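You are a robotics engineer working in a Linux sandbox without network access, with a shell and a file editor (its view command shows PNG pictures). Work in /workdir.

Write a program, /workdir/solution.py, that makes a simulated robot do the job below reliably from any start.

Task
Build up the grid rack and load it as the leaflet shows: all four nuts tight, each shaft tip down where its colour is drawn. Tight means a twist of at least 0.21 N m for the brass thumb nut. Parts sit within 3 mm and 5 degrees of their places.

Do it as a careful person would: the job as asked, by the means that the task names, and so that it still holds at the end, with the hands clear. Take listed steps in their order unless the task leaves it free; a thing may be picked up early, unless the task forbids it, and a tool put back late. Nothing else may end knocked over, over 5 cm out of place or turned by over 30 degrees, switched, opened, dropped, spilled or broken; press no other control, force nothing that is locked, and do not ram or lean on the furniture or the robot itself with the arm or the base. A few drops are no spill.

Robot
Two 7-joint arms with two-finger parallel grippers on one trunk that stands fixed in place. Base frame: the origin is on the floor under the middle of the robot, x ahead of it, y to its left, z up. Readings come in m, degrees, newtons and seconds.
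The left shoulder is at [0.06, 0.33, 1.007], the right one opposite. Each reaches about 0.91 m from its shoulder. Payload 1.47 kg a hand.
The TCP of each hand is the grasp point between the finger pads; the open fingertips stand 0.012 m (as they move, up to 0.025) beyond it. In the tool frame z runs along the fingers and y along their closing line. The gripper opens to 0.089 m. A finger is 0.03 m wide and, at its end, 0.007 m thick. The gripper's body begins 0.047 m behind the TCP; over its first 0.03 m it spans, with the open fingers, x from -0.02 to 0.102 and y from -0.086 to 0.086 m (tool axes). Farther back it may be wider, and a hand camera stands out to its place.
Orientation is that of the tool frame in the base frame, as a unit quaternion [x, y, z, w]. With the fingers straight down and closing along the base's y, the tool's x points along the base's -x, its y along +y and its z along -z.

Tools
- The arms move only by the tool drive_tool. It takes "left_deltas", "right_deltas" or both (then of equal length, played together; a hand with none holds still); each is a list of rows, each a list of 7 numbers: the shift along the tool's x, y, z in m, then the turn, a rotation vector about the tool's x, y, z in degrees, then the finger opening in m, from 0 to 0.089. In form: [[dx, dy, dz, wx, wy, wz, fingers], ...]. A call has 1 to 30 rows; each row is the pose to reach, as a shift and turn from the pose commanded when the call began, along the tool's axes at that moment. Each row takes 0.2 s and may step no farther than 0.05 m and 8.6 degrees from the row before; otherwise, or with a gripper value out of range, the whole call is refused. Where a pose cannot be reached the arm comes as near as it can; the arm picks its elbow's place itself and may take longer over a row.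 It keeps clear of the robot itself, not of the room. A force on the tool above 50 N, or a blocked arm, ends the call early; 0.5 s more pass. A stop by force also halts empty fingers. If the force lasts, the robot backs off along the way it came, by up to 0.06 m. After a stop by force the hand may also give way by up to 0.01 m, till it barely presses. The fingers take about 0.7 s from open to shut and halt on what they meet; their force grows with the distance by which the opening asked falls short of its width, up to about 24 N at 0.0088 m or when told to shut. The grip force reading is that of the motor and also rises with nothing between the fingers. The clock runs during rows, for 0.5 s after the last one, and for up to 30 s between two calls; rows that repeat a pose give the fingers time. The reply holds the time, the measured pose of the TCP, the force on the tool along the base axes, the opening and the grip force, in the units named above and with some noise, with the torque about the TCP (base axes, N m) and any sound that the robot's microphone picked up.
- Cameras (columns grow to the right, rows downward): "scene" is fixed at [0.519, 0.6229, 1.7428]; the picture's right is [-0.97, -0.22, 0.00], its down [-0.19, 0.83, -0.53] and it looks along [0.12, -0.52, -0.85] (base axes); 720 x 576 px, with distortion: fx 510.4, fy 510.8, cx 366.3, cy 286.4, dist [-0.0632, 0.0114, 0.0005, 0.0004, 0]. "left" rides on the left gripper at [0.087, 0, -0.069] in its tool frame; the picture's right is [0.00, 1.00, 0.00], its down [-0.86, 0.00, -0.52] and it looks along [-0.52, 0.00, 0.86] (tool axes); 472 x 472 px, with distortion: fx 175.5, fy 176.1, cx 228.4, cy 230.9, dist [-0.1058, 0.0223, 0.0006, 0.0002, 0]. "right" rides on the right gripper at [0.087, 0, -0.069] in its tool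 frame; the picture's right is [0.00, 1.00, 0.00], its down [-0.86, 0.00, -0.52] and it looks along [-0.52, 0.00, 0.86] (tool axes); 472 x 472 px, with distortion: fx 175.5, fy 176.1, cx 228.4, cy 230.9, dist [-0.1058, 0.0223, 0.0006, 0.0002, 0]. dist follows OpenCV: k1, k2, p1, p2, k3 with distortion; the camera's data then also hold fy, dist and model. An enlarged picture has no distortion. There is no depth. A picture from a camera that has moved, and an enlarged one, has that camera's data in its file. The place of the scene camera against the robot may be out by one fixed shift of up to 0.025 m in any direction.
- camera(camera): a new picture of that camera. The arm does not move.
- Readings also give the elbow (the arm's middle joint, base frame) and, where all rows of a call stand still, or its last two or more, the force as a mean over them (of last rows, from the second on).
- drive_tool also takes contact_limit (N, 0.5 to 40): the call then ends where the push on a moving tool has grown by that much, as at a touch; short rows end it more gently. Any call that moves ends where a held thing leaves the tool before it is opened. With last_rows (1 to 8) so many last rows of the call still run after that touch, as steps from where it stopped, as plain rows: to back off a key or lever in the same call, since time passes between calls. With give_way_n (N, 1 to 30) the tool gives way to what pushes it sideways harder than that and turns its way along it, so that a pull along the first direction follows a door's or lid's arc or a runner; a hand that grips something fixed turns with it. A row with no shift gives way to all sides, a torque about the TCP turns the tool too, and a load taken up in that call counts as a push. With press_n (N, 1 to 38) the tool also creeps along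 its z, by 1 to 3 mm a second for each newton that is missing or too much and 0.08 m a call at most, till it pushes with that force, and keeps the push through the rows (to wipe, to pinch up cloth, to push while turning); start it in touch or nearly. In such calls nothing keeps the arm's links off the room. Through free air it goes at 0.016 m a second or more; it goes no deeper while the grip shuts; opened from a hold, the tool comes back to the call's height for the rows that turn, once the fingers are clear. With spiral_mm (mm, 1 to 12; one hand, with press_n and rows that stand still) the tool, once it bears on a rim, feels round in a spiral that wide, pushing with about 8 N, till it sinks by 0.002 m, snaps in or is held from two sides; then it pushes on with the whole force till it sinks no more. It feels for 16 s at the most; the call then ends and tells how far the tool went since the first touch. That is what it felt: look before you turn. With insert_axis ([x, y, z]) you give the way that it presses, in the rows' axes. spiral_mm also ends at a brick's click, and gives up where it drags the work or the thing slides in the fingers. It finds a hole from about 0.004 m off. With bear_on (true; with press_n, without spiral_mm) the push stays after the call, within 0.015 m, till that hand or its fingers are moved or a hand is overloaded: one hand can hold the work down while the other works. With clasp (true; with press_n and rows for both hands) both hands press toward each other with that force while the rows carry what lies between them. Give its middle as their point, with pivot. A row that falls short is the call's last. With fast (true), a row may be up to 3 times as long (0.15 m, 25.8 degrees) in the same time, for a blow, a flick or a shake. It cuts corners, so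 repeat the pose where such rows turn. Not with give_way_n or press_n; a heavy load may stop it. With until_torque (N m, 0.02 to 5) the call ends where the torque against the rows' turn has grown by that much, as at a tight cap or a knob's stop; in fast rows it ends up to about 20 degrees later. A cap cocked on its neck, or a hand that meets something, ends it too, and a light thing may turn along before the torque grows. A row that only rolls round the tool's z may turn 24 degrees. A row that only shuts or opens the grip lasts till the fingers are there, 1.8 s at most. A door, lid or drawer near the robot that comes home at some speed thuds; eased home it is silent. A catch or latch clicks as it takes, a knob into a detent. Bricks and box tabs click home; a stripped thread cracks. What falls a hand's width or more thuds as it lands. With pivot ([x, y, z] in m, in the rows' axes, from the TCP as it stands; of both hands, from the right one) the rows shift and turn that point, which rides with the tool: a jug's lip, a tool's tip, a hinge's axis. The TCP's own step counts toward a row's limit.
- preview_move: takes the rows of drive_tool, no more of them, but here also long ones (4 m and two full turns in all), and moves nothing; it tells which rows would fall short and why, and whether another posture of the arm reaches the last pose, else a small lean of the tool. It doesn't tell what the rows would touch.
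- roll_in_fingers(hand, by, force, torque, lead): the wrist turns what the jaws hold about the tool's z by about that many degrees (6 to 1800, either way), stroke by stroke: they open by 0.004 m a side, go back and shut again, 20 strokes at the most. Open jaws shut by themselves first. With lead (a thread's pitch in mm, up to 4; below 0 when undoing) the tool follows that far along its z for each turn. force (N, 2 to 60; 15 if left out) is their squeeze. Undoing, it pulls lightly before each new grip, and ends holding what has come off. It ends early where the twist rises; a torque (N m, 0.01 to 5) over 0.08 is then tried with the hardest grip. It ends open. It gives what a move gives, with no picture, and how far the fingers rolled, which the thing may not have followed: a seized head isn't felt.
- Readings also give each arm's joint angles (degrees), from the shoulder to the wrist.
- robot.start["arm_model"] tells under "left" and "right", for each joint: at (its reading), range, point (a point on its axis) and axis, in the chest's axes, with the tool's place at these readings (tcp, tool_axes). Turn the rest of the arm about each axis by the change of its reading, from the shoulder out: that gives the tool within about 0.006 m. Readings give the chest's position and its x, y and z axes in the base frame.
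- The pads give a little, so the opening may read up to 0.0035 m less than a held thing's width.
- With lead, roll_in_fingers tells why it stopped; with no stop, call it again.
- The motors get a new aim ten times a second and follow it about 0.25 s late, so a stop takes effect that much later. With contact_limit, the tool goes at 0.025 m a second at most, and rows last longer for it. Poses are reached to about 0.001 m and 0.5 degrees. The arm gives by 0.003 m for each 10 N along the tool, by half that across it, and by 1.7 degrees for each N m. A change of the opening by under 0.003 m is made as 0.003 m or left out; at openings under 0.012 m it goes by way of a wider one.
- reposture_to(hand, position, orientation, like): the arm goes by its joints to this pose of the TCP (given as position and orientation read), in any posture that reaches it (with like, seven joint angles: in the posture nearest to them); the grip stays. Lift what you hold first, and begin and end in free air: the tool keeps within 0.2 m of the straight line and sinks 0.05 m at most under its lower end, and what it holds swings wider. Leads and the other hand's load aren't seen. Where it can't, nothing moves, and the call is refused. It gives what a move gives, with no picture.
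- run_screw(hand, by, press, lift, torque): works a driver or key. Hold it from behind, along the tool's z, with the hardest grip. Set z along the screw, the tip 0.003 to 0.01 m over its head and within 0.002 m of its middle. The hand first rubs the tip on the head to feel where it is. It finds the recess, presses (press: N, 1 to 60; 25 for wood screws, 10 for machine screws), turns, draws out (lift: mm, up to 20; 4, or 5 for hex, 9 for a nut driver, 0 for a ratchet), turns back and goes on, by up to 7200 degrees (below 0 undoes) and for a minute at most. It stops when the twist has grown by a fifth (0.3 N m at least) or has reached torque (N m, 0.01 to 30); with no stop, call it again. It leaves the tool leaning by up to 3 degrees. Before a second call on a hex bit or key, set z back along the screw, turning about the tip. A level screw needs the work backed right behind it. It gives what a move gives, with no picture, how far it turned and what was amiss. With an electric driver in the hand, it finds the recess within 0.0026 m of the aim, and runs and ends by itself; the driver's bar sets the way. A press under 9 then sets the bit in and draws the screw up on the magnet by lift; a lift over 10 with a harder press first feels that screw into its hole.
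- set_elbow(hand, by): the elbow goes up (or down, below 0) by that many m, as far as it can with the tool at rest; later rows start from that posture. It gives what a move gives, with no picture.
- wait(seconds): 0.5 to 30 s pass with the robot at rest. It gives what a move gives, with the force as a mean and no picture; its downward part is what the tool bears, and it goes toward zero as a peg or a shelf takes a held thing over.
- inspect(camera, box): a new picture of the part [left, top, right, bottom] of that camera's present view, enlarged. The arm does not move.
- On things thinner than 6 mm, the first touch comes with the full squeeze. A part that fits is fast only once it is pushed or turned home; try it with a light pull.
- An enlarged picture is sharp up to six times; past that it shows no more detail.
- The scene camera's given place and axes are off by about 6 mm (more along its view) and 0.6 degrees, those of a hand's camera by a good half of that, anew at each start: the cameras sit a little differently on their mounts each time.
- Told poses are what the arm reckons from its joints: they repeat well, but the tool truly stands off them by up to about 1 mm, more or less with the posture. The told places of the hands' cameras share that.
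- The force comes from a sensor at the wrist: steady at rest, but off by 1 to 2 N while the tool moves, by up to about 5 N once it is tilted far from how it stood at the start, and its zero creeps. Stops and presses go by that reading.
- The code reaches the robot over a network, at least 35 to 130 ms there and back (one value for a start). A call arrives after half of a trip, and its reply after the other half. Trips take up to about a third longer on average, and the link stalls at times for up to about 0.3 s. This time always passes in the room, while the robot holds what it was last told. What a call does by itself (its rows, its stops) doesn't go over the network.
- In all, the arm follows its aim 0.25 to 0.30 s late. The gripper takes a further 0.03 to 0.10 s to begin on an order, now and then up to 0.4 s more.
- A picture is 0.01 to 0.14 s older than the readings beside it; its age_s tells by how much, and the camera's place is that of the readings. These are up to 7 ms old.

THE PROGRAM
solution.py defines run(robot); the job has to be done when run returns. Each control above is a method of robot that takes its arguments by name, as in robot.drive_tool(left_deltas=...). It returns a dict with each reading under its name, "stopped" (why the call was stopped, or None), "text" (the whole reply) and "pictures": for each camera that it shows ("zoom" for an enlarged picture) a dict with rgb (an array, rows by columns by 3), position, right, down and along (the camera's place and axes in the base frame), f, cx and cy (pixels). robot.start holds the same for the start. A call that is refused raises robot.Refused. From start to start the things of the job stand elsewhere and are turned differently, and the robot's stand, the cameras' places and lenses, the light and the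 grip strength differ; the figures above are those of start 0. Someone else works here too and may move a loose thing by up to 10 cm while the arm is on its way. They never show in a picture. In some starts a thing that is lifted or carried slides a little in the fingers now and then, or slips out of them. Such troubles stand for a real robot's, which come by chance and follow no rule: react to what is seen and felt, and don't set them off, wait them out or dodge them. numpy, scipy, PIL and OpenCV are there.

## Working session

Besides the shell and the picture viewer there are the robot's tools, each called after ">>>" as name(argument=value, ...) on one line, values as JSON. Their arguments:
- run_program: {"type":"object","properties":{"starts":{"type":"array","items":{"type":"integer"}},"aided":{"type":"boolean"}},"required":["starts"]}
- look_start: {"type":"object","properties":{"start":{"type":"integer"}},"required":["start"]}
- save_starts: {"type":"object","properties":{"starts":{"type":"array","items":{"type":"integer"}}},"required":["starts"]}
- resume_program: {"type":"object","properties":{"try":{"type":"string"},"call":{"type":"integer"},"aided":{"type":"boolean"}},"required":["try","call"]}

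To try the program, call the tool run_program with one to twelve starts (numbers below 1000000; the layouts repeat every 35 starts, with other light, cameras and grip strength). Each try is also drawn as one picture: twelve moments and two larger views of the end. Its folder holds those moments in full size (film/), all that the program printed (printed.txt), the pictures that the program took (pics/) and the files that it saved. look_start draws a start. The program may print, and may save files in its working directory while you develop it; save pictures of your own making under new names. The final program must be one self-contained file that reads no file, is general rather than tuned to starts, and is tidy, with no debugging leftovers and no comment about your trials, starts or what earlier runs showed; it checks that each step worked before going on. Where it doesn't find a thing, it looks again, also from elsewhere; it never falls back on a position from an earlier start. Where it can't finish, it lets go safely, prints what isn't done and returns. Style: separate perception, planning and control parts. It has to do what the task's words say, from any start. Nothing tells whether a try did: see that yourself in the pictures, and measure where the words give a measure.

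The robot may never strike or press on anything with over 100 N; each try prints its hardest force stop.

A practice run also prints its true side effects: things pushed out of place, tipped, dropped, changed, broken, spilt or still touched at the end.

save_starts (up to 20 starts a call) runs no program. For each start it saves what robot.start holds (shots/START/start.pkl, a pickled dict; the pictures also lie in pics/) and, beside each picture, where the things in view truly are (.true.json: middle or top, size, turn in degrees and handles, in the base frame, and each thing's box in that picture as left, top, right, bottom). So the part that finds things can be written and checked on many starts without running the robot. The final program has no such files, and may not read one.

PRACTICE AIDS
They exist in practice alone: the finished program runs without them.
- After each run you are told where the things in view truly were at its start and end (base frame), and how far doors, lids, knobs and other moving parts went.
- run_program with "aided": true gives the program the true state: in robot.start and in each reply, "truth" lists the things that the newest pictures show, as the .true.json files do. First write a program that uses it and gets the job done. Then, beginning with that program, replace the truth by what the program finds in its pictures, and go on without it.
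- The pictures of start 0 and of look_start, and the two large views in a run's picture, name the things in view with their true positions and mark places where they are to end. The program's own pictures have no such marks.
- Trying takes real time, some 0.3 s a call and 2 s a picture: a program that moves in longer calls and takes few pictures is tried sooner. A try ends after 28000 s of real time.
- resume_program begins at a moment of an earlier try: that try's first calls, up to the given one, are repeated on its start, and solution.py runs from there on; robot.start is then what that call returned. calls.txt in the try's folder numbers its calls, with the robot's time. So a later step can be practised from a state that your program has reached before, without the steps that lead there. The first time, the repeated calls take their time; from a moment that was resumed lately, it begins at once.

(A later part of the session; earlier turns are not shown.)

>>> run_program(starts=[144,152,158,159,187,193], aided=true)

```text
start 144: the program ran to its end; ended at 238 s after 110 calls; force stops 0; side effects: none; picture: runs/030_start144/film.png
truly, at the start (base frame, m): grid plate middle [0.73, 0.41, 0.763], turned -90.0 degrees; tall spacer middle [0.582, 0.487, 0.799], turned -90.0 degrees; tall spacer middle [0.582, 0.422, 0.799], turned -90.0 degrees; tall spacer middle [0.582, 0.357, 0.799], turned -90.0 degrees; tall spacer middle [0.582, 0.292, 0.799], turned -90.0 degrees; red banded shaft middle [0.66, -0.14, 0.78], turned 0.0 degrees; blue banded shaft middle [0.66, -0.198, 0.78], turned 0.0 degrees; blue banded shaft middle [0.66, -0.256, 0.78], turned 0.0 degrees; red banded shaft middle [0.66, -0.314, 0.78], turned 0.0 degrees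; blue banded shaft middle [0.66, -0.372, 0.78], turned 0.0 degrees; red banded shaft middle [0.66, -0.43, 0.78], turned 0.0 degrees; brass thumb nut middle [0.604, -0.081, 0.747], turned 122.0 degrees; brass thumb nut middle [0.554, 0.119, 0.747], turned -82.0 degrees; brass thumb nut middle [0.83, 0.102, 0.748], turned 55.0 degrees; brass thumb nut middle [0.578, -0.024, 0.747], turned -152.0 degrees
truly, at the end (base frame, m): grid plate middle [0.73, 0.41, 0.763], turned -90.0 degrees; tall spacer middle [0.582, 0.487, 0.799], turned -90.0 degrees; tall spacer middle [0.582, 0.422, 0.799], turned -90.0 degrees; tall spacer middle [0.582, 0.357, 0.799], turned -90.0 degrees; tall spacer middle [0.582, 0.292, 0.799], turned -90.0 degrees; red banded shaft middle [0.66, -0.14, 0.78], turned 0.0 degrees; blue banded shaft middle [0.66, -0.198, 0.78], turned 0.0 degrees; blue banded shaft middle [0.66, -0.256, 0.78], turned 0.0 degrees; red banded shaft middle [0.66, -0.314, 0.78], turned 0.0 degrees; blue banded shaft middle [0.66, -0.372, 0.78], turned 0.0 degrees; red banded shaft middle [0.66, -0.43, 0.78], turned 0.0 degrees; brass thumb nut middle [0.604, -0.081, 0.747], turned 122.0 degrees; brass thumb nut middle [0.554, 0.119, 0.747], turned -82.0 degrees; brass thumb nut middle [0.573, 0.181, 0.747], turned -5.0 degrees; brass thumb nut middle [0.578, -0.024, 0.747], turned -152.0 degrees
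end 0

start 152: the program ran to its end; ended at 142 s after 70 calls; force stops 0; side effects: none; picture: runs/030_start152/film.png
truly, at the start (base frame, m): grid plate middle [0.73, 0.41, 0.763], turned -90.0 degrees; tall spacer middle [0.582, 0.487, 0.799], turned -90.0 degrees; tall spacer middle [0.582, 0.422, 0.799], turned -90.0 degrees; tall spacer middle [0.582, 0.357, 0.799], turned -90.0 degrees; tall spacer middle [0.582, 0.292, 0.799], turned -90.0 degrees; red banded shaft middle [0.66, -0.14, 0.78], turned 0.0 degrees; blue banded shaft middle [0.66, -0.198, 0.78], turned 0.0 degrees; blue banded shaft middle [0.66, -0.256, 0.78], turned 0.0 degrees; red banded shaft middle [0.66, -0.314, 0.78], turned 0.0 degrees; blue banded shaft middle [0.66, -0.372, 0.78], turned 0.0 degrees; red banded shaft middle [0.66, -0.43, 0.78], turned 0.0 degrees; brass thumb nut middle [0.867, 0.199, 0.747], turned -29.0 degrees; brass thumb nut middle [0.572, 0.096, 0.747], turned -152.0 degrees; brass thumb nut middle [0.546, 0.235, 0.747], turned 61.0 degrees; brass thumb nut middle [0.569, -0.066, 0.747], turned -120.0 degrees
truly, at the end (base frame, m): grid plate middle [0.73, 0.41, 0.763], turned -90.0 degrees; tall spacer middle [0.582, 0.487, 0.799], turned -90.0 degrees; tall spacer middle [0.582, 0.422, 0.799], turned -90.0 degrees; tall spacer middle [0.582, 0.357, 0.799], turned -90.0 degrees; tall spacer middle [0.582, 0.292, 0.799], turned -90.0 degrees; red banded shaft middle [0.66, -0.14, 0.78], turned 0.0 degrees; blue banded shaft middle [0.66, -0.198, 0.78], turned 0.0 degrees; blue banded shaft middle [0.66, -0.256, 0.78], turned 0.0 degrees; red banded shaft middle [0.66, -0.314, 0.78], turned 0.0 degrees; blue banded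 shaft middle [0.66, -0.372, 0.78], turned 0.0 degrees; red banded shaft middle [0.66, -0.43, 0.78], turned 0.0 degrees; brass thumb nut middle [0.867, 0.249, 0.747], turned -29.0 degrees; brass thumb nut middle [0.572, 0.096, 0.747], turned -152.0 degrees; brass thumb nut middle [0.546, 0.235, 0.747], turned 61.0 degrees; brass thumb nut middle [0.569, -0.066, 0.747], turned -120.0 degrees
end 0

start 158: the program ran to its end; ended at 343 s after 147 calls; force stops 11, the hardest at 61 N; side effects: none; picture: runs/030_start158/film.png
truly, at the start (base frame, m): grid plate middle [0.73, 0.36, 0.763], turned -90.0 degrees; tall spacer middle [0.582, 0.437, 0.799], turned -90.0 degrees; tall spacer middle [0.582, 0.372, 0.799], turned -90.0 degrees; tall spacer middle [0.582, 0.307, 0.799], turned -90.0 degrees; tall spacer middle [0.582, 0.242, 0.799], turned -90.0 degrees; red banded shaft middle [0.66, -0.19, 0.78], turned 0.0 degrees; blue banded shaft middle [0.66, -0.248, 0.78], turned 0.0 degrees; blue banded shaft middle [0.66, -0.306, 0.78], turned 0.0 degrees; red banded shaft middle [0.66, -0.364, 0.78], turned 0.0 degrees; blue banded shaft middle [0.66, -0.422, 0.78], turned 0.0 degrees; red banded shaft middle [0.66, -0.48, 0.78], turned 0.0 degrees; brass thumb nut middle [0.568, 0.128, 0.747], turned 133.0 degrees; brass thumb nut middle [0.572, 0.07, 0.747], turned 138.0 degrees; brass thumb nut middle [0.83, 0.13, 0.748], turned -48.0 degrees; brass thumb nut middle [0.796, -0.264, 0.747], turned -98.0 degrees
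truly, at the end (base frame, m): grid plate middle [0.73, 0.36, 0.763], turned -90.0 degrees; tall spacer middle [0.582, 0.437, 0.799], turned -90.0 degrees; tall spacer middle [0.582, 0.372, 0.799], turned -90.0 degrees; tall spacer middle [0.582, 0.307, 0.799], turned -90.0 degrees; tall spacer middle [0.582, 0.242, 0.799], turned -90.0 degrees; red banded shaft middle [0.66, -0.19, 0.78], turned 0.0 degrees; blue banded shaft middle [0.66, -0.248, 0.78], turned 0.0 degrees; blue banded shaft middle [0.66, -0.306, 0.78], turned 0.0 degrees; red banded shaft middle [0.66, -0.364, 0.78], turned 0.0 degrees; blue banded shaft middle [0.66, -0.422, 0.78], turned 0.0 degrees; red banded shaft middle [0.66, -0.48, 0.78], turned 0.0 degrees; brass thumb nut middle [0.568, 0.128, 0.747], turned 133.0 degrees; brass thumb nut middle [0.572, 0.07, 0.747], turned 138.0 degrees; brass thumb nut middle [0.839, 0.129, 0.747], turned -56.0 degrees; brass thumb nut middle [0.796, -0.264, 0.747], turned -98.0 degrees; leaflet middle [1.028, -0.037, 0.873], turned -72.0 degrees
GAVE UP 144 move the nuts out from behind the rack the left hand did n
end 0

start 159: the program ran to its end; ended at 163 s after 81 calls; force stops 0; side effects: none; picture: runs/030_start159/film.png
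truly, at the start (base frame, m): grid plate middle [0.73, 0.41, 0.763], turned -90.0 degrees; tall spacer middle [0.582, 0.487, 0.799], turned -90.0 degrees; tall spacer middle [0.582, 0.422, 0.799], turned -90.0 degrees; tall spacer middle [0.582, 0.357, 0.799], turned -90.0 degrees; tall spacer middle [0.582, 0.292, 0.799], turned -90.0 degrees; red banded shaft middle [0.66, -0.14, 0.78], turned 0.0 degrees; blue banded shaft middle [0.66, -0.198, 0.78], turned 0.0 degrees; blue banded shaft middle [0.66, -0.256, 0.78], turned 0.0 degrees; red banded shaft middle [0.66, -0.314, 0.78], turned 0.0 degrees; blue banded shaft middle [0.66, -0.372, 0.78], turned 0.0 degrees; red banded shaft middle [0.66, -0.43, 0.78], turned 0.0 degrees; brass thumb nut middle [0.863, 0.101, 0.747], turned -137.0 degrees; brass thumb nut middle [0.564, 0.087, 0.747], turned 162.0 degrees; brass thumb nut middle [0.598, 0.011, 0.747], turned -40.0 degrees; brass thumb nut middle [0.883, -0.116, 0.747], turned 48.0 degrees
truly, at the end (base frame, m): grid plate middle [0.73, 0.41, 0.763], turned -90.0 degrees; tall spacer middle [0.582, 0.487, 0.799], turned -90.0 degrees; tall spacer middle [0.582, 0.422, 0.799], turned -90.0 degrees; tall spacer middle [0.582, 0.357, 0.799], turned -90.0 degrees; tall spacer middle [0.582, 0.292, 0.799], turned -90.0 degrees; red banded shaft middle [0.66, -0.14, 0.78], turned 0.0 degrees; blue banded shaft middle [0.66, -0.198, 0.78], turned 0.0 degrees; blue banded shaft middle [0.66, -0.256, 0.78], turned 0.0 degrees; red banded shaft middle [0.66, -0.314, 0.78], turned 0.0 degrees; blue banded shaft middle [0.66, -0.372, 0.78], turned 0.0 degrees; red banded shaft middle [0.66, -0.43, 0.78], turned 0.0 degrees; brass thumb nut middle [0.572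, 0.155, 0.747], turned -177.0 degrees; brass thumb nut middle [0.564, 0.087, 0.747], turned 162.0 degrees; brass thumb nut middle [0.598, 0.011, 0.747], turned -40.0 degrees; brass thumb nut middle [0.883, -0.116, 0.747], turned 48.0 degrees
end 0

start 187: the program ran to its end; ended at 154 s after 71 calls; force stops 0; side effects: none; picture: runs/030_start187/film.png
truly, at the start (base frame, m): grid plate middle [0.73, 0.41, 0.763], turned -90.0 degrees; tall spacer middle [0.582, 0.487, 0.799], turned -90.0 degrees; tall spacer middle [0.582, 0.422, 0.799], turned -90.0 degrees; tall spacer middle [0.582, 0.357, 0.799], turned -90.0 degrees; tall spacer middle [0.582, 0.292, 0.799], turned -90.0 degrees; red banded shaft middle [0.66, -0.14, 0.78], turned 0.0 degrees; blue banded shaft middle [0.66, -0.198, 0.78], turned 0.0 degrees; blue banded shaft middle [0.66, -0.256, 0.78], turned 0.0 degrees; red banded shaft middle [0.66, -0.314, 0.78], turned 0.0 degrees; blue banded shaft middle [0.66, -0.372, 0.78], turned 0.0 degrees; red banded shaft middle [0.66, -0.43, 0.78], turned 0.0 degrees; brass thumb nut middle [0.867, 0.199, 0.747], turned -29.0 degrees; brass thumb nut middle [0.572, 0.096, 0.747], turned -152.0 degrees; brass thumb nut middle [0.546, 0.235, 0.747], turned 61.0 degrees; brass thumb nut middle [0.569, -0.066, 0.747], turned -120.0 degrees
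truly, at the end (base frame, m): grid plate middle [0.73, 0.41, 0.763], turned -90.0 degrees; tall spacer middle [0.582, 0.487, 0.799], turned -90.0 degrees; tall spacer middle [0.582, 0.422, 0.799], turned -90.0 degrees; tall spacer middle [0.582, 0.357, 0.799], turned -90.0 degrees; tall spacer middle [0.582, 0.292, 0.799], turned -90.0 degrees; red banded shaft middle [0.66, -0.14, 0.78], turned 0.0 degrees; blue banded shaft middle [0.66, -0.198, 0.78], turned 0.0 degrees; blue banded shaft middle [0.66, -0.256, 0.78], turned 0.0 degrees; red banded shaft middle [0.66, -0.314, 0.78], turned 0.0 degrees; blue banded shaft middle [0.66, -0.372, 0.78], turned 0.0 degrees; red banded shaft middle [0.66, -0.43, 0.78], turned 0.0 degrees; brass thumb nut middle [0.867, 0.249, 0.747], turned -27.0 degrees; brass thumb nut middle [0.572, 0.096, 0.747], turned -152.0 degrees; brass thumb nut middle [0.546, 0.235, 0.747], turned 61.0 degrees; brass thumb nut middle [0.569, -0.066, 0.747], turned -120.0 degrees
end 0

start 193: the program ran to its end; ended at 335 s after 150 calls; force stops 10, the hardest at 61 N; side effects: grid base is still touched; picture: runs/030_start193/film.png
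truly, at the start (base frame, m): grid plate middle [0.73, 0.36, 0.763], turned -90.0 degrees; tall spacer middle [0.582, 0.437, 0.799], turned -90.0 degrees; tall spacer middle [0.582, 0.372, 0.799], turned -90.0 degrees; tall spacer middle [0.582, 0.307, 0.799], turned -90.0 degrees; tall spacer middle [0.582, 0.242, 0.799], turned -90.0 degrees; red banded shaft middle [0.66, -0.19, 0.78], turned 0.0 degrees; blue banded shaft middle [0.66, -0.248, 0.78], turned 0.0 degrees; blue banded shaft middle [0.66, -0.306, 0.78], turned 0.0 degrees; red banded shaft middle [0.66, -0.364, 0.78], turned 0.0 degrees; blue banded shaft middle [0.66, -0.422, 0.78], turned 0.0 degrees; red banded shaft middle [0.66, -0.48, 0.78], turned 0.0 degrees; brass thumb nut middle [0.568, 0.128, 0.747], turned 133.0 degrees; brass thumb nut middle [0.572, 0.07, 0.747], turned 138.0 degrees; brass thumb nut middle [0.83, 0.13, 0.748], turned -48.0 degrees; brass thumb nut middle [0.796, -0.264, 0.747], turned -98.0 degrees
truly, at the end (base frame, m): grid plate middle [0.73, 0.36, 0.763], turned -90.0 degrees; tall spacer middle [0.582, 0.437, 0.799], turned -90.0 degrees; tall spacer middle [0.582, 0.372, 0.799], turned -90.0 degrees; tall spacer middle [0.582, 0.307, 0.799], turned -90.0 degrees; tall spacer middle [0.582, 0.242, 0.799], turned -90.0 degrees; red banded shaft middle [0.66, -0.19, 0.78], turned 0.0 degrees; blue banded shaft middle [0.66, -0.248, 0.78], turned 0.0 degrees; blue banded shaft middle [0.66, -0.306, 0.78], turned 0.0 degrees; red banded shaft middle [0.66, -0.364, 0.78], turned 0.0 degrees; blue banded shaft middle [0.66, -0.422, 0.78], turned 0.0 degrees; red banded shaft middle [0.66, -0.48, 0.78], turned 0.0 degrees; brass thumb nut middle [0.568, 0.128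, 0.747], turned 133.0 degrees; brass thumb nut middle [0.572, 0.07, 0.747], turned 138.0 degrees; brass thumb nut middle [0.837, 0.129, 0.747], turned -52.0 degrees; brass thumb nut middle [0.796, -0.264, 0.747], turned -98.0 degrees; leaflet middle [1.028, -0.037, 0.873], turned -72.0 degrees
GAVE UP 147 move the nuts out from behind the rack the left hand did n
end 0
```

```bash
cd /workdir; cat dev/lg.py | head -30; python3 dev/lg.py 030_start158 55 150 210 | head -120
```

```text
# lg.py RUN lo hi : compact log
import sys,re
run=sys.argv[1]; lo,hi=int(sys.argv[2]),int(sys.argv[3]); W=int(sys.argv[4]) if len(sys.argv)>4 else 150; n=0
for l in open(f'/workdir/runs/{run}/log.txt'):
    m=re.match(r'#(\d+) ',l)
    if m: n=int(m[1])
    if not lo<=n<=hi or re.match(r'#\d+ (inspect|camera)',l): continue
    m=re.match(r"#(\d+) t(\d+) (\w+) (\{.*?\}) p\[(.*?)\] q\[(.*?)\] F\[(.*?)\] T\[(.*?)\] w(\S+) g(\S+) ?(.*)",l)
    if m:
        o=re.sub(r"[{}' ]|_deltas|eft|ight|ontact_limit",'',m[4]); p=','.join('%.1f'%(float(x)*1e3) for x in m[5].split(','))
        l='%s %s %s p%s F%s w%.0f %s'%(m[1],'' if m[3]=='drive_tool' else m[3][:6],o,p,m[7].replace(' ',''),float(m[9])*1e3,m[11].replace('stopped early: ','')[:45])
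    print(l.strip().replace(', ',',')[:W])
55  l:7,c:12.0 p788.1,132.8,817.3 F-0.3,-0.4,-0.1 w85
== seek [nut [826.5,129.2,747.7]]
56  l:1 p787.8,132.3,847.6 F0.1,-0.4,0.4 w85
57  l:16 p741.1,151.4,1034.4 F-0.2,0.3,0.1 w89
59  l:11 p687.6,30.8,988.5 F-0.1,0.6,-0.2 w89
61  l:18 p753.0,282.9,988.9 F-0.3,0.0,-0.1 w89
>> measure  -> [[0.7611 nut[830.7,122.2,748.1] ax[0.111,-0.004,0.994]] [0.6991 nut[831.7,121.8,747.6] ax[-0.064,0.052,0.997]] [0.5101 nut[831.3,122.2,752.5] ax[0.075,0.066,-0.995]] [0.4597 nut[831.2,122.1,753.2
63  l:11 p745.4,145.7,1002.8 F-0.1,0.3,-0.3 w89
T thumb nut [0.83,0.12,0.748] yaw -54.0 tilt 3 [0.739,0.757]
65  l:12 p663.3,5.6,923.5 F0.4,0.8,-0.6 w89
T thumb nut [0.83,0.12,0.748] yaw -54.0 tilt 3 [0.739,0.757]
67  l:9 p663.0,6.7,1080.0 F0.3,0.8,-0.3 w89
68 repost hand:l p744.7,307.1,1080.2 F-0.1,-0.3,-0.1 w89
69  l:8 p743.6,306.9,924.2 F-0.2,0.1,-0.1 w89
T thumb nut [0.83,0.12,0.748] yaw -54.0 tilt 3 [0.739,0.757]
>> measure  -> [[0.6886 nut[831.1,122.1,748.1] ax[0.052,0.003,0.999]] [0.5664 nut[831.6,121.7,747.7] ax[-0.078,0.02,0.997]]] 1.4s
>> examine  -> nut[831.1,122.1,747.7] ax[0.0,0.0,1.0] 4.1s
== rearrange [nut[831.1,122.1,747.7] ax[0.0,0.0,1.0]]
>> workable  -> [None None] 0.0s
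== drag [nut[831.1,122.1,747.7] ax[0.0,0.0,1.0]]
71  l:12 p758.7,141.7,941.9 F0.2,0.7,-0.2 w89
T thumb nut [0.83,0.12,0.748] yaw -54.0 tilt 3 [0.739,0.757]
>> refit [nut[831.1,122.1,747.7] ax[0.0,0.0,1.0]] -> nut[832.1,122.6,747.7] ax[0.0,0.0,1.0] 0.0s
73  l:13 p803.5,149.2,815.1 F0.3,0.7,-0.7 w85
74  l:5 p803.6,150.9,799.3 F0.4,0.7,-0.5 w85
75  l:4 p802.9,150.7,799.9 F0.3,1.1,-0.4 w85
76  l:4 p803.8,150.3,799.1 F0.3,0.7,-0.5 w85
77  l:17,c:3.0 p804.0,149.3,784.9 F-0.3,0.8,0.3 w85 stopped in row 17 (left hand): CONTACT
78  l:3,c:3.0 p803.8,149.6,785.1 F0.4,0.8,-0.1 w85 stopped in row 2 (left hand): CONTACT
79  l:3,c:3.0 p803.9,149.2,784.8 F0.3,0.7,0.1 w85 stopped in row 3 (left hand): CONTACT
80  l:9,press_n:5.0,insert_axis:[-0.7694145366341957,0.28010484240027,0.5740579657838619] p813.7,154.3,783.3 F0.6,-0.6,0.7 w85 stops so far: 1,the hardest at 61 N | stoppe
81  l:7,c:12.0 p803.2,158.3,810.9 F0.4,0.8,-0.5 w85 stops so far: 1,the hardest at 61 N
== seek [nut [831.1,122.1,747.7]]
82  l:13 p745.4,145.6,1035.1 F-0.3,0.3,0.0 w89 stops so far: 1,the hardest at 61 N
84  l:11 p691.6,24.8,989.2 F0.3,0.7,-0.3 w89 stops so far: 1,the hardest at 61 N
86  l:18 p759.9,275.8,988.6 F-0.2,0.1,0.0 w89 stops so far: 1,the hardest at 61 N
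>> measure  -> [[0.8053 nut[840.1,130.2,747.7] ax[0.001,-0.003,1.0]] [0.7566 nut[840.6,130.0,747.6] ax[-0.073,0.032,0.997]] [0.5507 nut[840.3,130.3,752.0] ax[0.081,0.092,-0.992]] [0.5034 nut[840.2,130.1,752.8] 
88  l:11 p753.0,152.6,1001.9 F-0.4,0.3,-0.2 w89 stops so far: 1,the hardest at 61 N
T thumb nut [0.839,0.129,0.747] yaw -56.0 tilt 0 [0.74,0.755]
90  l:12 p674.6,11.4,923.6 F0.3,0.6,-0.7 w89 stops so far: 1,the hardest at 61 N
T thumb nut [0.839,0.129,0.747] yaw -56.0 tilt 0 [0.74,0.755]
92  l:9 p673.9,13.3,1079.9 F0.2,0.6,-0.4 w89 stops so far: 1,the hardest at 61 N
93 repost hand:l p751.7,313.7,1080.2 F-0.5,-0.2,-0.2 w89 stops so far: 1,the hardest at 61 N
94  l:8 p752.0,314.1,923.4 F0.0,-0.3,0.0 w89 stops so far: 1,the hardest at 61 N
T thumb nut [0.839,0.129,0.747] yaw -56.0 tilt 0 [0.74,0.755]
>> measure  -> [[0.7478 nut[839.5,130.3,747.5] ax[0.072,0.03,0.997]] [0.6593 nut[840.3,130.1,747.7] ax[-0.075,0.027,0.997]]] 1.6s
>> examine  -> nut[839.5,130.3,747.7] ax[0.0,0.0,1.0] 4.5s
== rearrange [nut[839.5,130.3,747.7] ax[0.0,0.0,1.0]]
>> workable  -> [None None] 0.0s
== drag [nut[839.5,130.3,747.7] ax[0.0,0.0,1.0]]
96  l:12 p766.2,148.8,883.7 F0.0,0.3,-0.2 w89 stops so far: 1,the hardest at 61 N
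T thumb nut [0.839,0.129,0.747] yaw -56.0 tilt 0 [0.74,0.755]
>> refit [nut[839.5,130.3,747.7] ax[0.0,0.0,1.0]] -> nut[840.3,130.9,747.7] ax[0.0,0.0,1.0] 0.0s
98  l:1 p766.2,150.4,895.6 F0.0,0.3,-0.3 w89 stops so far: 1,the hardest at 61 N
99  l:13 p792.3,153.5,898.3 F-5.2,0.2,3.3 w21 stops so far: 2,the hardest at 61 N | stoppe
!! drag the left hand did not get where it was sent (stopped in row 6 (left hand): the force on the tool passed its limit at 56 N (the readings are from after the stop); the commanded pose is now the measured o
100  l:9 p793.8,154.9,956.9 F0.0,0.0,-0.1 w12 stops so far: 2,the hardest at 61 N | stoppe
== free_nuts []
== rearrange [nut[839.5,130.3,747.7] ax[0.0,0.0,1.0]]
>> workable  -> [None None] 0.0s
== drag [nut[839.5,130.3,747.7] ax[0.0,0.0,1.0]]
101  l:7 p766.3,148.9,882.5 F-0.2,0.2,-0.1 w89 stops so far: 2,the hardest at 61 N
T thumb nut [0.839,0.129,0.747] yaw -56.0 tilt 0 [0.74,0.755]
>> refit [nut[839.5,130.3,747.7] ax[0.0,0.0,1.0]] -> nut[840.3,130.8,747.7] ax[0.0,0.0,1.0] 0.0s
103  l:1 p766.4,151.2,896.3 F0.1,0.5,-0.1 w89 stops so far: 2,the hardest at 61 N
104  l:13 p792.2,153.2,898.4 F-5.7,-0.1,1.4 w20 stops so far: 3,the hardest at 61 N | stoppe
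!! drag the left hand did not get where it was sent (stopped in row 6 (left hand): the force on the tool passed its limit at 50 N (the readings are from after the stop); the commanded pose is now the measured o
105  l:9 p793.4,153.9,959.9 F-0.4,0.2,0.2 w12 stops so far: 3,the hardest at 61 N | stoppe
== free_nuts []
== rearrange [nut[839.5,130.3,747.7] ax[0.0,0.0,1.0]]
>> workable  -> [None None] 0.0s
== drag [nut[839.5,130.3,747.7] ax[0.0,0.0,1.0]]
106  l:7 p766.5,149.1,882.3 F-0.6,0.1,-0.2 w89 stops so far: 3,the hardest at 61 N
T thumb nut [0.839,0.129,0.747] yaw -56.0 tilt 0 [0.74,0.755]
>> refit [nut[839.5,130.3,747.7] ax[0.0,0.0,1.0]] -> nut[840.4,130.8,747.7] ax[0.0,0.0,1.0] 0.1s
108  l:1 p766.2,150.2,896.5 F-0.3,0.1,-0.4 w89 stops so far: 3,the hardest at 61 N
109  l:13 p792.3,153.2,899.3 F-4.0,-0.7,4.3 w20 stops so far: 4,the hardest at 61 N | stoppe
!! drag the left hand did not get where it was sent (stopped in row 6 (left hand): the force on the tool passed its limit at 52 N (the readings are from after the stop); the commanded pose is now the measured o
110  l:10 p793.2,154.1,958.9 F-0.5,0.1,-0.2 w11 stops so far: 4,the hardest at 61 N | stoppe
== free_nuts []
== rearrange [nut[839.5,130.3,747.7] ax[0.0,0.0,1.0]]
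>> workable  -> [None None] 0.0s
== drag [nut[839.5,130.3,747.7] ax[0.0,0.0,1.0]]
111  l:7 p766.6,148.8,882.5 F-0.2,0.1,-0.2 w89 stops so far: 4,the hardest at 61 N
T thumb nut [0.839,0.129,0.747] yaw -56.0 tilt 0 [0.74,0.755]
>> refit [nut[839.5,130.3,747.7] ax[0.0,0.0,1.0]] -> nut[840.3,130.7,747.7] ax[0.0,0.0,1.0] 0.1s
113  l:1 p765.9,150.4,896.1 F0.0,0.2,-0.3 w89 stops so far: 4,the hardest at 61 N
114  l:13 p789.1,153.1,897.6 F-6.3,0.3,2.0 w20 stops so far: 5,the hardest at 61 N | stoppe
!! drag the left hand did not get where it was sent (stopped in row 5 (left hand): the force on the tool passed its limit at 50 N (the readings are from after the stop); the commanded pose is now the measured o
115  l:10 p789.8,154.3,955.0 F-0.1,-0.3,-1.1 w12 stops so far: 5,the hardest at 61 N | stoppe
== free_nuts []
== rearrange [nut[839.5,130.3,747.7] ax[0.0,0.0,1.0]]
>> workable  -> [None None] 0.0s
== drag [nut[839.5,130.3,747.7] ax[0.0,0.0,1.0]]
116  l:7 p766.3,149.3,883.0 F-0.1,-0.1,-0.3 w89 stops so far: 5,the hardest at 61 N
T thumb nut [0.839,0.129,0.747] yaw -56.0 tilt 0 [0.74,0.755]
>> refit [nut[839.5,130.3,747.7] ax[0.0,0.0,1.0]] -> nut[840.3,130.8,747.7] ax[0.0,0.0,1.0] 0.0s
118  l:1 p766.0,150.3,895.6 F-0.1,0.1,-0.4 w89 stops so far: 5,the hardest at 61 N
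119  l:13 p791.7,153.4,898.2 F-4.8,0.3,1.5 w20 stops so far: 6,the hardest at 61 N | stoppe
!! drag the left hand did not get where it was sent (stopped in row 6 (left hand): the force on the tool passed its limit at 53 N (the readings are from after the stop); the commanded pose is now the measured o
120  l:9 p793.2,153.6,959.9 F-0.8,-0.1,0.1 w12 stops so far: 6,the hardest at 61 N | stoppe
== free_nuts []
== rearrange [nut[839.5,130.3,747.7] ax[0.0,0.0,1.0]]
>> workable  -> [None None] 0.0s
== drag [nut[839.5,130.3,747.7] ax[0.0,0.0,1.0]]
121  l:7 p765.9,149.1,882.5 F-0.1,0.1,-0.2 w89 stops so far: 6,the hardest at 61 N
T thumb nut [0.839,0.129,0.747] yaw -56.0 tilt 0 [0.74,0.755]
>> refit [nut[839.5,130.3,747.7] ax[0.0,0.0,1.0]] -> nut[840.4,130.8,747.7] ax[0.0,0.0,1.0] 0.0s
123  l:1 p766.9,150.9,896.2 F0.0,-0.1,-0.6 w89 stops so far: 6,the hardest at 61 N
124  l:13 p791.8,153.4,899.2 F-5.4,-0.2,2.0 w20 stops so far: 7,the hardest at 61 N | stoppe
!! drag the left hand did not get where it was sent (stopped in row 6 (left hand): the force on the tool passed its limit at 52 N (the readings are from after the stop); the commanded pose is now the measured o
125  l:10 p792.9,154.5,957.2 F0.1,-0.1,-1.3 w12 stops so far: 7,the hardest at 61 N | stoppe
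== free_nuts []
== rearrange [nut[839.5,130.3,747.7] ax[0.0,0.0,1.0]]
>> workable  -> [None None] 0.0s
== drag [nut[839.5,130.3,747.7] ax[0.0,0.0,1.0]]
126  l:7 p765.9,148.9,883.0 F0.0,0.0,-0.4 w89 stops so far: 7,the hardest at 61 N
T thumb nut [0.839,0.129,0.747] yaw -56.0 tilt 0 [0.74,0.755]
>> refit [nut[839.5,130.3,747.7] ax[0.0,0.0,1.0]] -> nut[840.4,130.9,747.7] ax[0.0,0.0,1.0] 0.0s
128  l:1 p766.8,150.5,895.8 F0.0,-0.1,-0.3 w89 stops so far: 7,the hardest at 61 N
```

```bash
cd /workdir; cat src/d_control.py; grep -n "^def \|^class \|^[A-Z_]* = " src/c_plan.py
```

```text
# ---------------------------------------------------------------------------
# Control
# ---------------------------------------------------------------------------
class Link:
    """The robot together with its newest readings."""

    def __init__(self, robot):
        self.robot = robot
        self.readings = dict(robot.start)

    def call(self, control, **arguments):
        try:
            reply = getattr(self.robot, control)(**arguments)
        except self.robot.Refused as refusal:
            raise Failure(f"{control} was refused: {refusal}") from refusal
        self.readings.update(reply)
        return reply


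class Hand:
    """One arm with its gripper. held is the part in its fingers, in the tool frame."""

    def __init__(self, link, side, bench):
        self.link, self.side, self.bench = link, side, bench
        self.model = ArmModel(link.robot.start, side)
        self.aim, self.grip = self.pose, FULL_OPENING
        self.held = None

    def reading(self, name):
        return np.array(self.link.readings[f"{self.side}_{name}"], float)

    @property
    def pose(self):
        return Pose(self.reading("position"), Rotation.from_quat(self.reading("orientation")).as_matrix())

    @property
    def joints(self):
        return self.reading("joint angles")

    @property
    def opening(self):
        return float(self.reading("opening"))

    @property
    def load(self):
        """The held part in the base frame."""
        return Part(self.held.kind, compose(self.pose, self.held.pose))

    def spheres(self, opening=0.0):
        opening = max(opening, self.opening)
        spheres = [finger_spheres(opening), hand_spheres(opening)]
        return np.vstack(spheres + [part_spheres(self.held)] if self.held else spheres)

    def hold(self, kind, pose):
        """Notes where the part in the fingers is now."""
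        self.held = Part(kind, compose(inverse(self.pose), pose))

    def part_from_load(self):
        """From now on the load has to be seen again before it counts as anywhere."""
        self.bench.lost.append(self.load)
        self.held = None

    def drive(self, steps, **options):
        """Plays (pose, opening) steps, 30 a call. Gives the reason of an early end, or None."""
        for first in range(0, len(steps), 30):
            poses, openings = zip(*steps[first:first + 30])
            rows = []
            for pose, opening in zip(poses, openings):
                local = compose(inverse(self.aim), pose)
                rows.append([*local.p.tolist(), *Rotation.from_matrix(local.R).as_rotvec(degrees=True).tolist(), opening])
            stopped = self.link.call("drive_tool", **{f"{self.side}_deltas": rows}, **options)["stopped"]
            self.grip = openings[-1]
            self.aim = nearest_on([self.aim, *poses], self.pose) if stopped else poses[-1]
            if self.held and (self.opening < 0.006 or "left the tool" in (stopped or "")):
                self.aim = self.pose
                self.part_from_load()
                raise Failure(f"the {self.bench.lost[-1].kind.name} slipped out of the fingers")
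            if stopped:
                return stopped
        return None

    def move(self, *poses, step=0.035, angle=7.0, opening=None, rest=0, **options):
        """Goes through the poses in straight lines, and stays at the last for some rows."""
        opening = self.grip if opening is None else opening
        way = along([self.aim, *poses], step, angle) + [poses[-1]] * rest
        return self.drive([(pose, opening) for pose in way], **options)

    def float_to(self, *poses, **options):
        """A move that ends at rest in free air, where the measured pose is the one to count on from."""
        stopped = self.move(*poses, rest=3, **options)
        self.aim = self.pose
        return stopped

    def glide(self, *poses, **options):
        """A move through free air, which has to arrive."""
        stopped = self.float_to(*poses, **options)
        for _ in range(2):
            if not stopped and np.linalg.norm(self.pose.p - poses[-1].p) > 0.003:
                stopped = self.float_to(poses[-1], step=0.012)
        if stopped or np.linalg.norm(self.pose.p - poses[-1].p) > 0.006:
            raise Failure(f"the {self.side} hand did not get where it was sent ({stopped or 'out of reach'})")

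    def settle(self, pose, within=0.0006):
        """Goes to a pose nearby and takes out what is left of the miss."""
        for _ in range(3):
            if np.linalg.norm(self.pose.p - pose.p) < within and angle_between(self.pose.R, pose.R) < 0.4:
                break
            self.float_to(pose, step=0.012)

    def fingers(self, opening):
        self.drive([(self.aim, opening)])

    def feel_to(self, goal, limit=5.0, step=0.004):
        """Goes toward a pose till something bears against it, not just jolts it; gives the distance that was left."""
        free = self.reading("ft_force")
        for _ in range(3):
            if not self.move(goal, step=step, contact_limit=limit) or np.linalg.norm(self.reading("ft_force") - free) > 0.35 * limit:
                break
        return np.linalg.norm(self.pose.p - goal.p)

    def feel_in(self, above, shifts, depth, slack, limit):
        """Lowers the load from a pose, with one shift after another, till it goes in; gives that pose."""
        free = self.reading("ft_force")
        for shift in shifts:
            start = shifted(above, shift)
            self.settle(start)
            if np.linalg.norm(self.reading("ft_force") - free) > 7.0:
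                break
            if self.feel_to(shifted(start, -UP * depth), limit, 0.002) < slack:
                return start
            self.float_to(start, step=0.005)
        raise Failure(f"the {self.held.kind.name} did not go in")

    def wipe(self, shift, force):
        """Goes along a level shift while it presses down."""
        down = (-UP @ self.aim.R).tolist()
        self.drive([(self.aim, self.grip)] * 4 + [(pose, self.grip) for pose in between(self.aim, shifted(self.aim, shift), 0.005, 5.0)],
                   press_n=force, insert_axis=down)
        self.aim = self.pose

    def shut_on(self, width):
        """Shuts the fingers; whether they met a part of this width."""
        self.fingers(0.0)
        return width - 0.006 < self.opening < width + 0.003

    def let_go(self, opening, clear):
        """Opens the fingers and moves them away by the shift clear."""
        self.part_from_load()
        self.fingers(opening)
        self.float_to(within_reach(self.model, shifted(self.pose, clear)), step=0.015)

    def rise_to(self, height, **options):
        slant = escape(self.model, self.pose, self.spheres(), self.bench)
        self.float_to(*rising(self.model, self.pose, height, slant), **options)

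    def reposture(self, pose, joints):
        """Swings the arm by its joints into a posture; False if that way is not free."""
        swing = np.linspace(self.joints, joints, 20)
        if clearance(*self.model.all_spheres(swing, self.spheres()), self.bench.solids()).min() < 0.02:
            return False
        try:
            self.link.call("reposture_to", hand=self.side, position=pose.p.tolist(),
                           orientation=Rotation.from_matrix(pose.R).as_quat().tolist(), like=joints.tolist())
        except Failure:
            return False
        self.aim = self.pose
        return True

    def travel(self, way, opening=None):
        """Goes round all obstacles to the first pose of a way, in a posture that suits the whole way."""
        model, bench, spheres = self.model, self.bench, self.spheres(opening or 0.0)
        pace = {"step": 0.02, "angle": 5.0} if self.held else {}
        route = clear_route(model, self.joints, self.pose, way[0], spheres, bench)
        strain = model.strain(self.joints[None], route + way[1:], bench.solids())[0]
        if strain > (80 if self.held else 5):
            gate = rising(model, way[0], bench.table + 0.34, escape(model, way[0], spheres, bench))[-1]
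            joints, eased = model.best_posture([gate, *way], bench.solids(), self.joints)
            if eased < strain - 2:
                self.rise_to(gate.p[2], **pace)
                if not self.reposture(gate, joints):
                    self.float_to(*clear_route(model, self.joints, self.pose, gate, spheres, bench), **pace)
                    self.reposture(gate, joints)
                route = clear_route(model, self.joints, self.pose, way[0], spheres, bench)
        if opening is not None and len(route) > 2 and route[1].p[2] > route[0].p[2]:
            self.move(route.pop(1), **pace)
        if not self.held and gaps(stacked(along(route, 0.01, 3.0)), spheres, bench.solids()).min() < 0.006:
            pace = {"step": 0.01, "contact_limit": 12.0}
        self.glide(*route[1:], opening=opening, **pace)

    def carry(self, *way):
        """Brings the load to the first pose of a way, low over the table where it stays upright and the arm allows that."""
        load = self.held.pose.R[:, 2]
        if self.held.kind != PLATE and (self.pose.R @ load) @ (way[0].R @ load) > 0.9:
            route, solids = low_route(self.model, self.pose, way[0], self.held.kind, self.spheres(), self.bench), self.bench.solids()
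            if (squeeze(route, self.spheres(), solids) < 0.003
                    and self.model.strain(self.joints[None], [*route, *way[1:]], solids)[0] < 80):
                return self.glide(*route[1:], step=0.016, angle=5.0)
        return self.travel(list(way))


class Eye:
    """A camera, on a hand or fixed in the room."""

    def __init__(self, link, name, hands):
        self.link, self.name, self.hands = link, name, hands
        self.mount, self.cast = np.zeros(6), 1.0
        self.first = link.robot.start["pictures"][name]
        self.place = compose(inverse(self.carrier()), View(self.first).told)

    def carrier(self):
        return self.hands[self.name].pose if self.name in self.hands else upright([0, 0, 0], 0)

    def blockers(self):
        """Spheres of both arms, but for those of this camera's own housing."""
        parts = [hand.model.link_spheres(hand.joints[None]) for hand in self.hands.values()]
        spheres = [np.column_stack([centres[0], radii]) for centres, radii in parts]
        for hand in self.hands.values():
            own = np.vstack([finger_spheres(hand.opening), hand_spheres(hand.opening)])
            spheres.append(np.column_stack([placed(hand.pose, own), own[:, 3]]))
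        spheres = np.vstack(spheres)
        lens = compose(self.carrier(), self.place).p
        return spheres[np.linalg.norm(spheres[:, :3] - lens, axis=1) > spheres[:, 3] + 0.005]

    def developed(self, picture):
        """The view in a new picture, which also tells where the hand has got to since its last reading."""
        if self.name in self.hands:
            self.link.readings[f"{self.name}_position"] = np.array(picture["position"]) - self.carrier().R @ self.place.p
        return View(picture, self.mount, self.cast, self.blockers())

    def view(self):
        return self.developed(self.link.call("camera", camera=self.name)["pictures"][self.name])

    def zoom(self, centre, radius):
        """An enlarged picture of a ball of this radius."""
        whole = View(self.first)
        whole.pose = nudged(compose(self.carrier(), self.place), self.mount)
        outline = ring(radius, count=12)[:, :3] @ whole.pose.R.T + centre
        pixels = np.clip(whole.project(outline), 0, whole.size)
        side = np.clip(np.ptp(pixels, axis=0).max(), whole.size.min() / 8, whole.size.min())
        corner = np.clip((pixels.min(0) + pixels.max(0) - side) / 2, 0, whole.size - side)
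        box = [int(value) for value in (*corner, *(corner + side))]
        return self.developed(self.link.call("inspect", camera=self.name, box=box)["pictures"]["zoom"])


4:def tool_axes(yaw, tilt):
10:def tool_at(point, yaw, tilt, in_tool=(0.0, 0.0, 0.0)):
16:def fingertip(opening):
21:def finger_spheres(opening):
28:def hand_spheres(opening):
41:def pad_corners(opening, outward=FINGER_THICKNESS):
46:def part_spheres(part):
57:def skin(part):
67:def slab(frame, half, bottom, top):
71:def part_solids(part):
77:def depth_outside(points, solid):
86:def clearance(centres, radii, solids, enough=0.06):
103:def gaps(many, spheres, solids, enough=0.06):
109:FOREARM = [(0.0, -0.035, 0.047), (0.0, 0.052, 0.046), (0.055, 0.055, 0.042), (0.11, 0.035, 0.044),
113:class ArmModel:
265:class Bench:
369:def within_reach(model, pose):
377:def rising(model, pose, height, slant=UP):
383:def squeeze(way, spheres, solids):
389:def escape(model, pose, spheres, bench):
401:def viewpoint(model, target, swing, slant, distance, bench):
414:def clear_route(model, joints, start, goal, spheres, bench):
432:ROUTE_STEP = 0.015
433:ROUTE_MARGIN = 0.012
436:def lowest_heights(spots, axes, spheres, bench):
449:def hazard(kind, points, bench):
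465:def low_route(model, start, goal, kind, spheres, bench):
491:def withdrawn(pose, distance):
496:def standing(held, point, yaw):
502:def stud_stations(model, held, stud, length, depth):
518:def facing(tool):
523:def room(model, many, opening, bench):
530:def ease(model, many):
544:LEAST_SPACE = 0.0025
545:ROLLS = np.array([rotation(UP, roll) for roll in range(0, 360, 10)])
548:def holds(kind, width, opening, rows):
555:NUT_OPENING = 0.037
556:NUT_PAD_HEIGHT = 0.003
559:def nut_pads(tilt):
567:SPACER_OPENING = 0.045
568:HEAD_OPENING = 0.056
569:PAD_ENDS = [(x, 0.0, 0.0185) for x in (-0.008, 0.0, 0.008)]
571:SPACER_HOLDS = holds(SPACER, 2 * SPACER_RADIUS, SPACER_OPENING, [(0.014, 51.6, (0, 0, 0), 0.0)])
572:NUT_HOLDS = holds(NUT, 2 * NUT_RADIUS, NUT_OPENING,
574:HEAD_HOLDS = holds(SHAFTS["red"], 2 * HEAD_RADIUS, HEAD_OPENING, [(0.014, tilt, (0, 0, 0), -tilt / 5) for tilt in (50, 55, 60)])
575:BODY_HOLDS = holds(SHAFTS["red"], 2 * BODY_RADIUS, 0.048,
577:ANY_SPACER_HOLDS = holds(SPACER, 2 * SPACER_RADIUS, 0.036,
580:ANY_NUT_HOLDS = holds(NUT, 2 * NUT_RADIUS, NUT_OPENING,
582:UPTURNED_NUT_HOLDS = holds(NUT, 2 * NUT_RADIUS, NUT_OPENING, [(0.002, 180 + tilt, nut_pads(tilt), 0.0) for tilt in range(-30, 76, 5)])
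583:SHAFT_TILTS = (-90, -75, -60, -45, -35, 90, 105, 120, 135)
584:ANY_BODY_HOLDS = holds(SHAFTS["red"], 2 * BODY_RADIUS, 0.042,
588:TOWING_HOLDS = [holds(SHAFTS["red"], width, width + 0.01,
593:def grips(model, part, choice, bench, each=5):
617:def free_grips(models, part, choice, bench):
623:def any_holds(part):
632:def grip_space(models, part, bench):
642:def rests(part):
649:def set_down(model, part, held, opening, bench):
682:def transfers(models, part, bench):
695:DRAG_AXES = np.array([tool_axes(swing, tilt) @ rotation(UP, roll) for swing in range(-80, 81, 10)
697:DRAG_STEP = 0.01
700:def roomy_places(models, part, bench):
716:def tip_poses(model, point, opening, bench):
728:def bite(many, way):
734:def sweeps(model, starts, opening, way, length, bench, least):
745:def behind(touches, opening, part, way):
754:def drag_gains(models, part, bench):
769:def touches(model, part, bench):
782:def drags(models, part, bench, least):
805:def turning_axes(model, foot, bench):
818:PLATE_OPENING = 0.0756
819:PLATE_WIDTH = 0.050
822:def plate_hold(lean, tilt, depth):
828:def plate_over_studs(rack, pitch):
832:def plate_grip(model, plate, hold, bench):
843:def fitting_grip(model, plate, bench):
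855:def shifting_grips(model, plate, bench):
863:def plate_pitch(model, held, rack):
868:def head_hold(model, seat):
875:def side_post(model, bench):
881:HANDOVER_ANGLE = 125
884:def handover(giver, taker, held, wanted, bench):
900:def search_pattern(yaw, step, rings):
```

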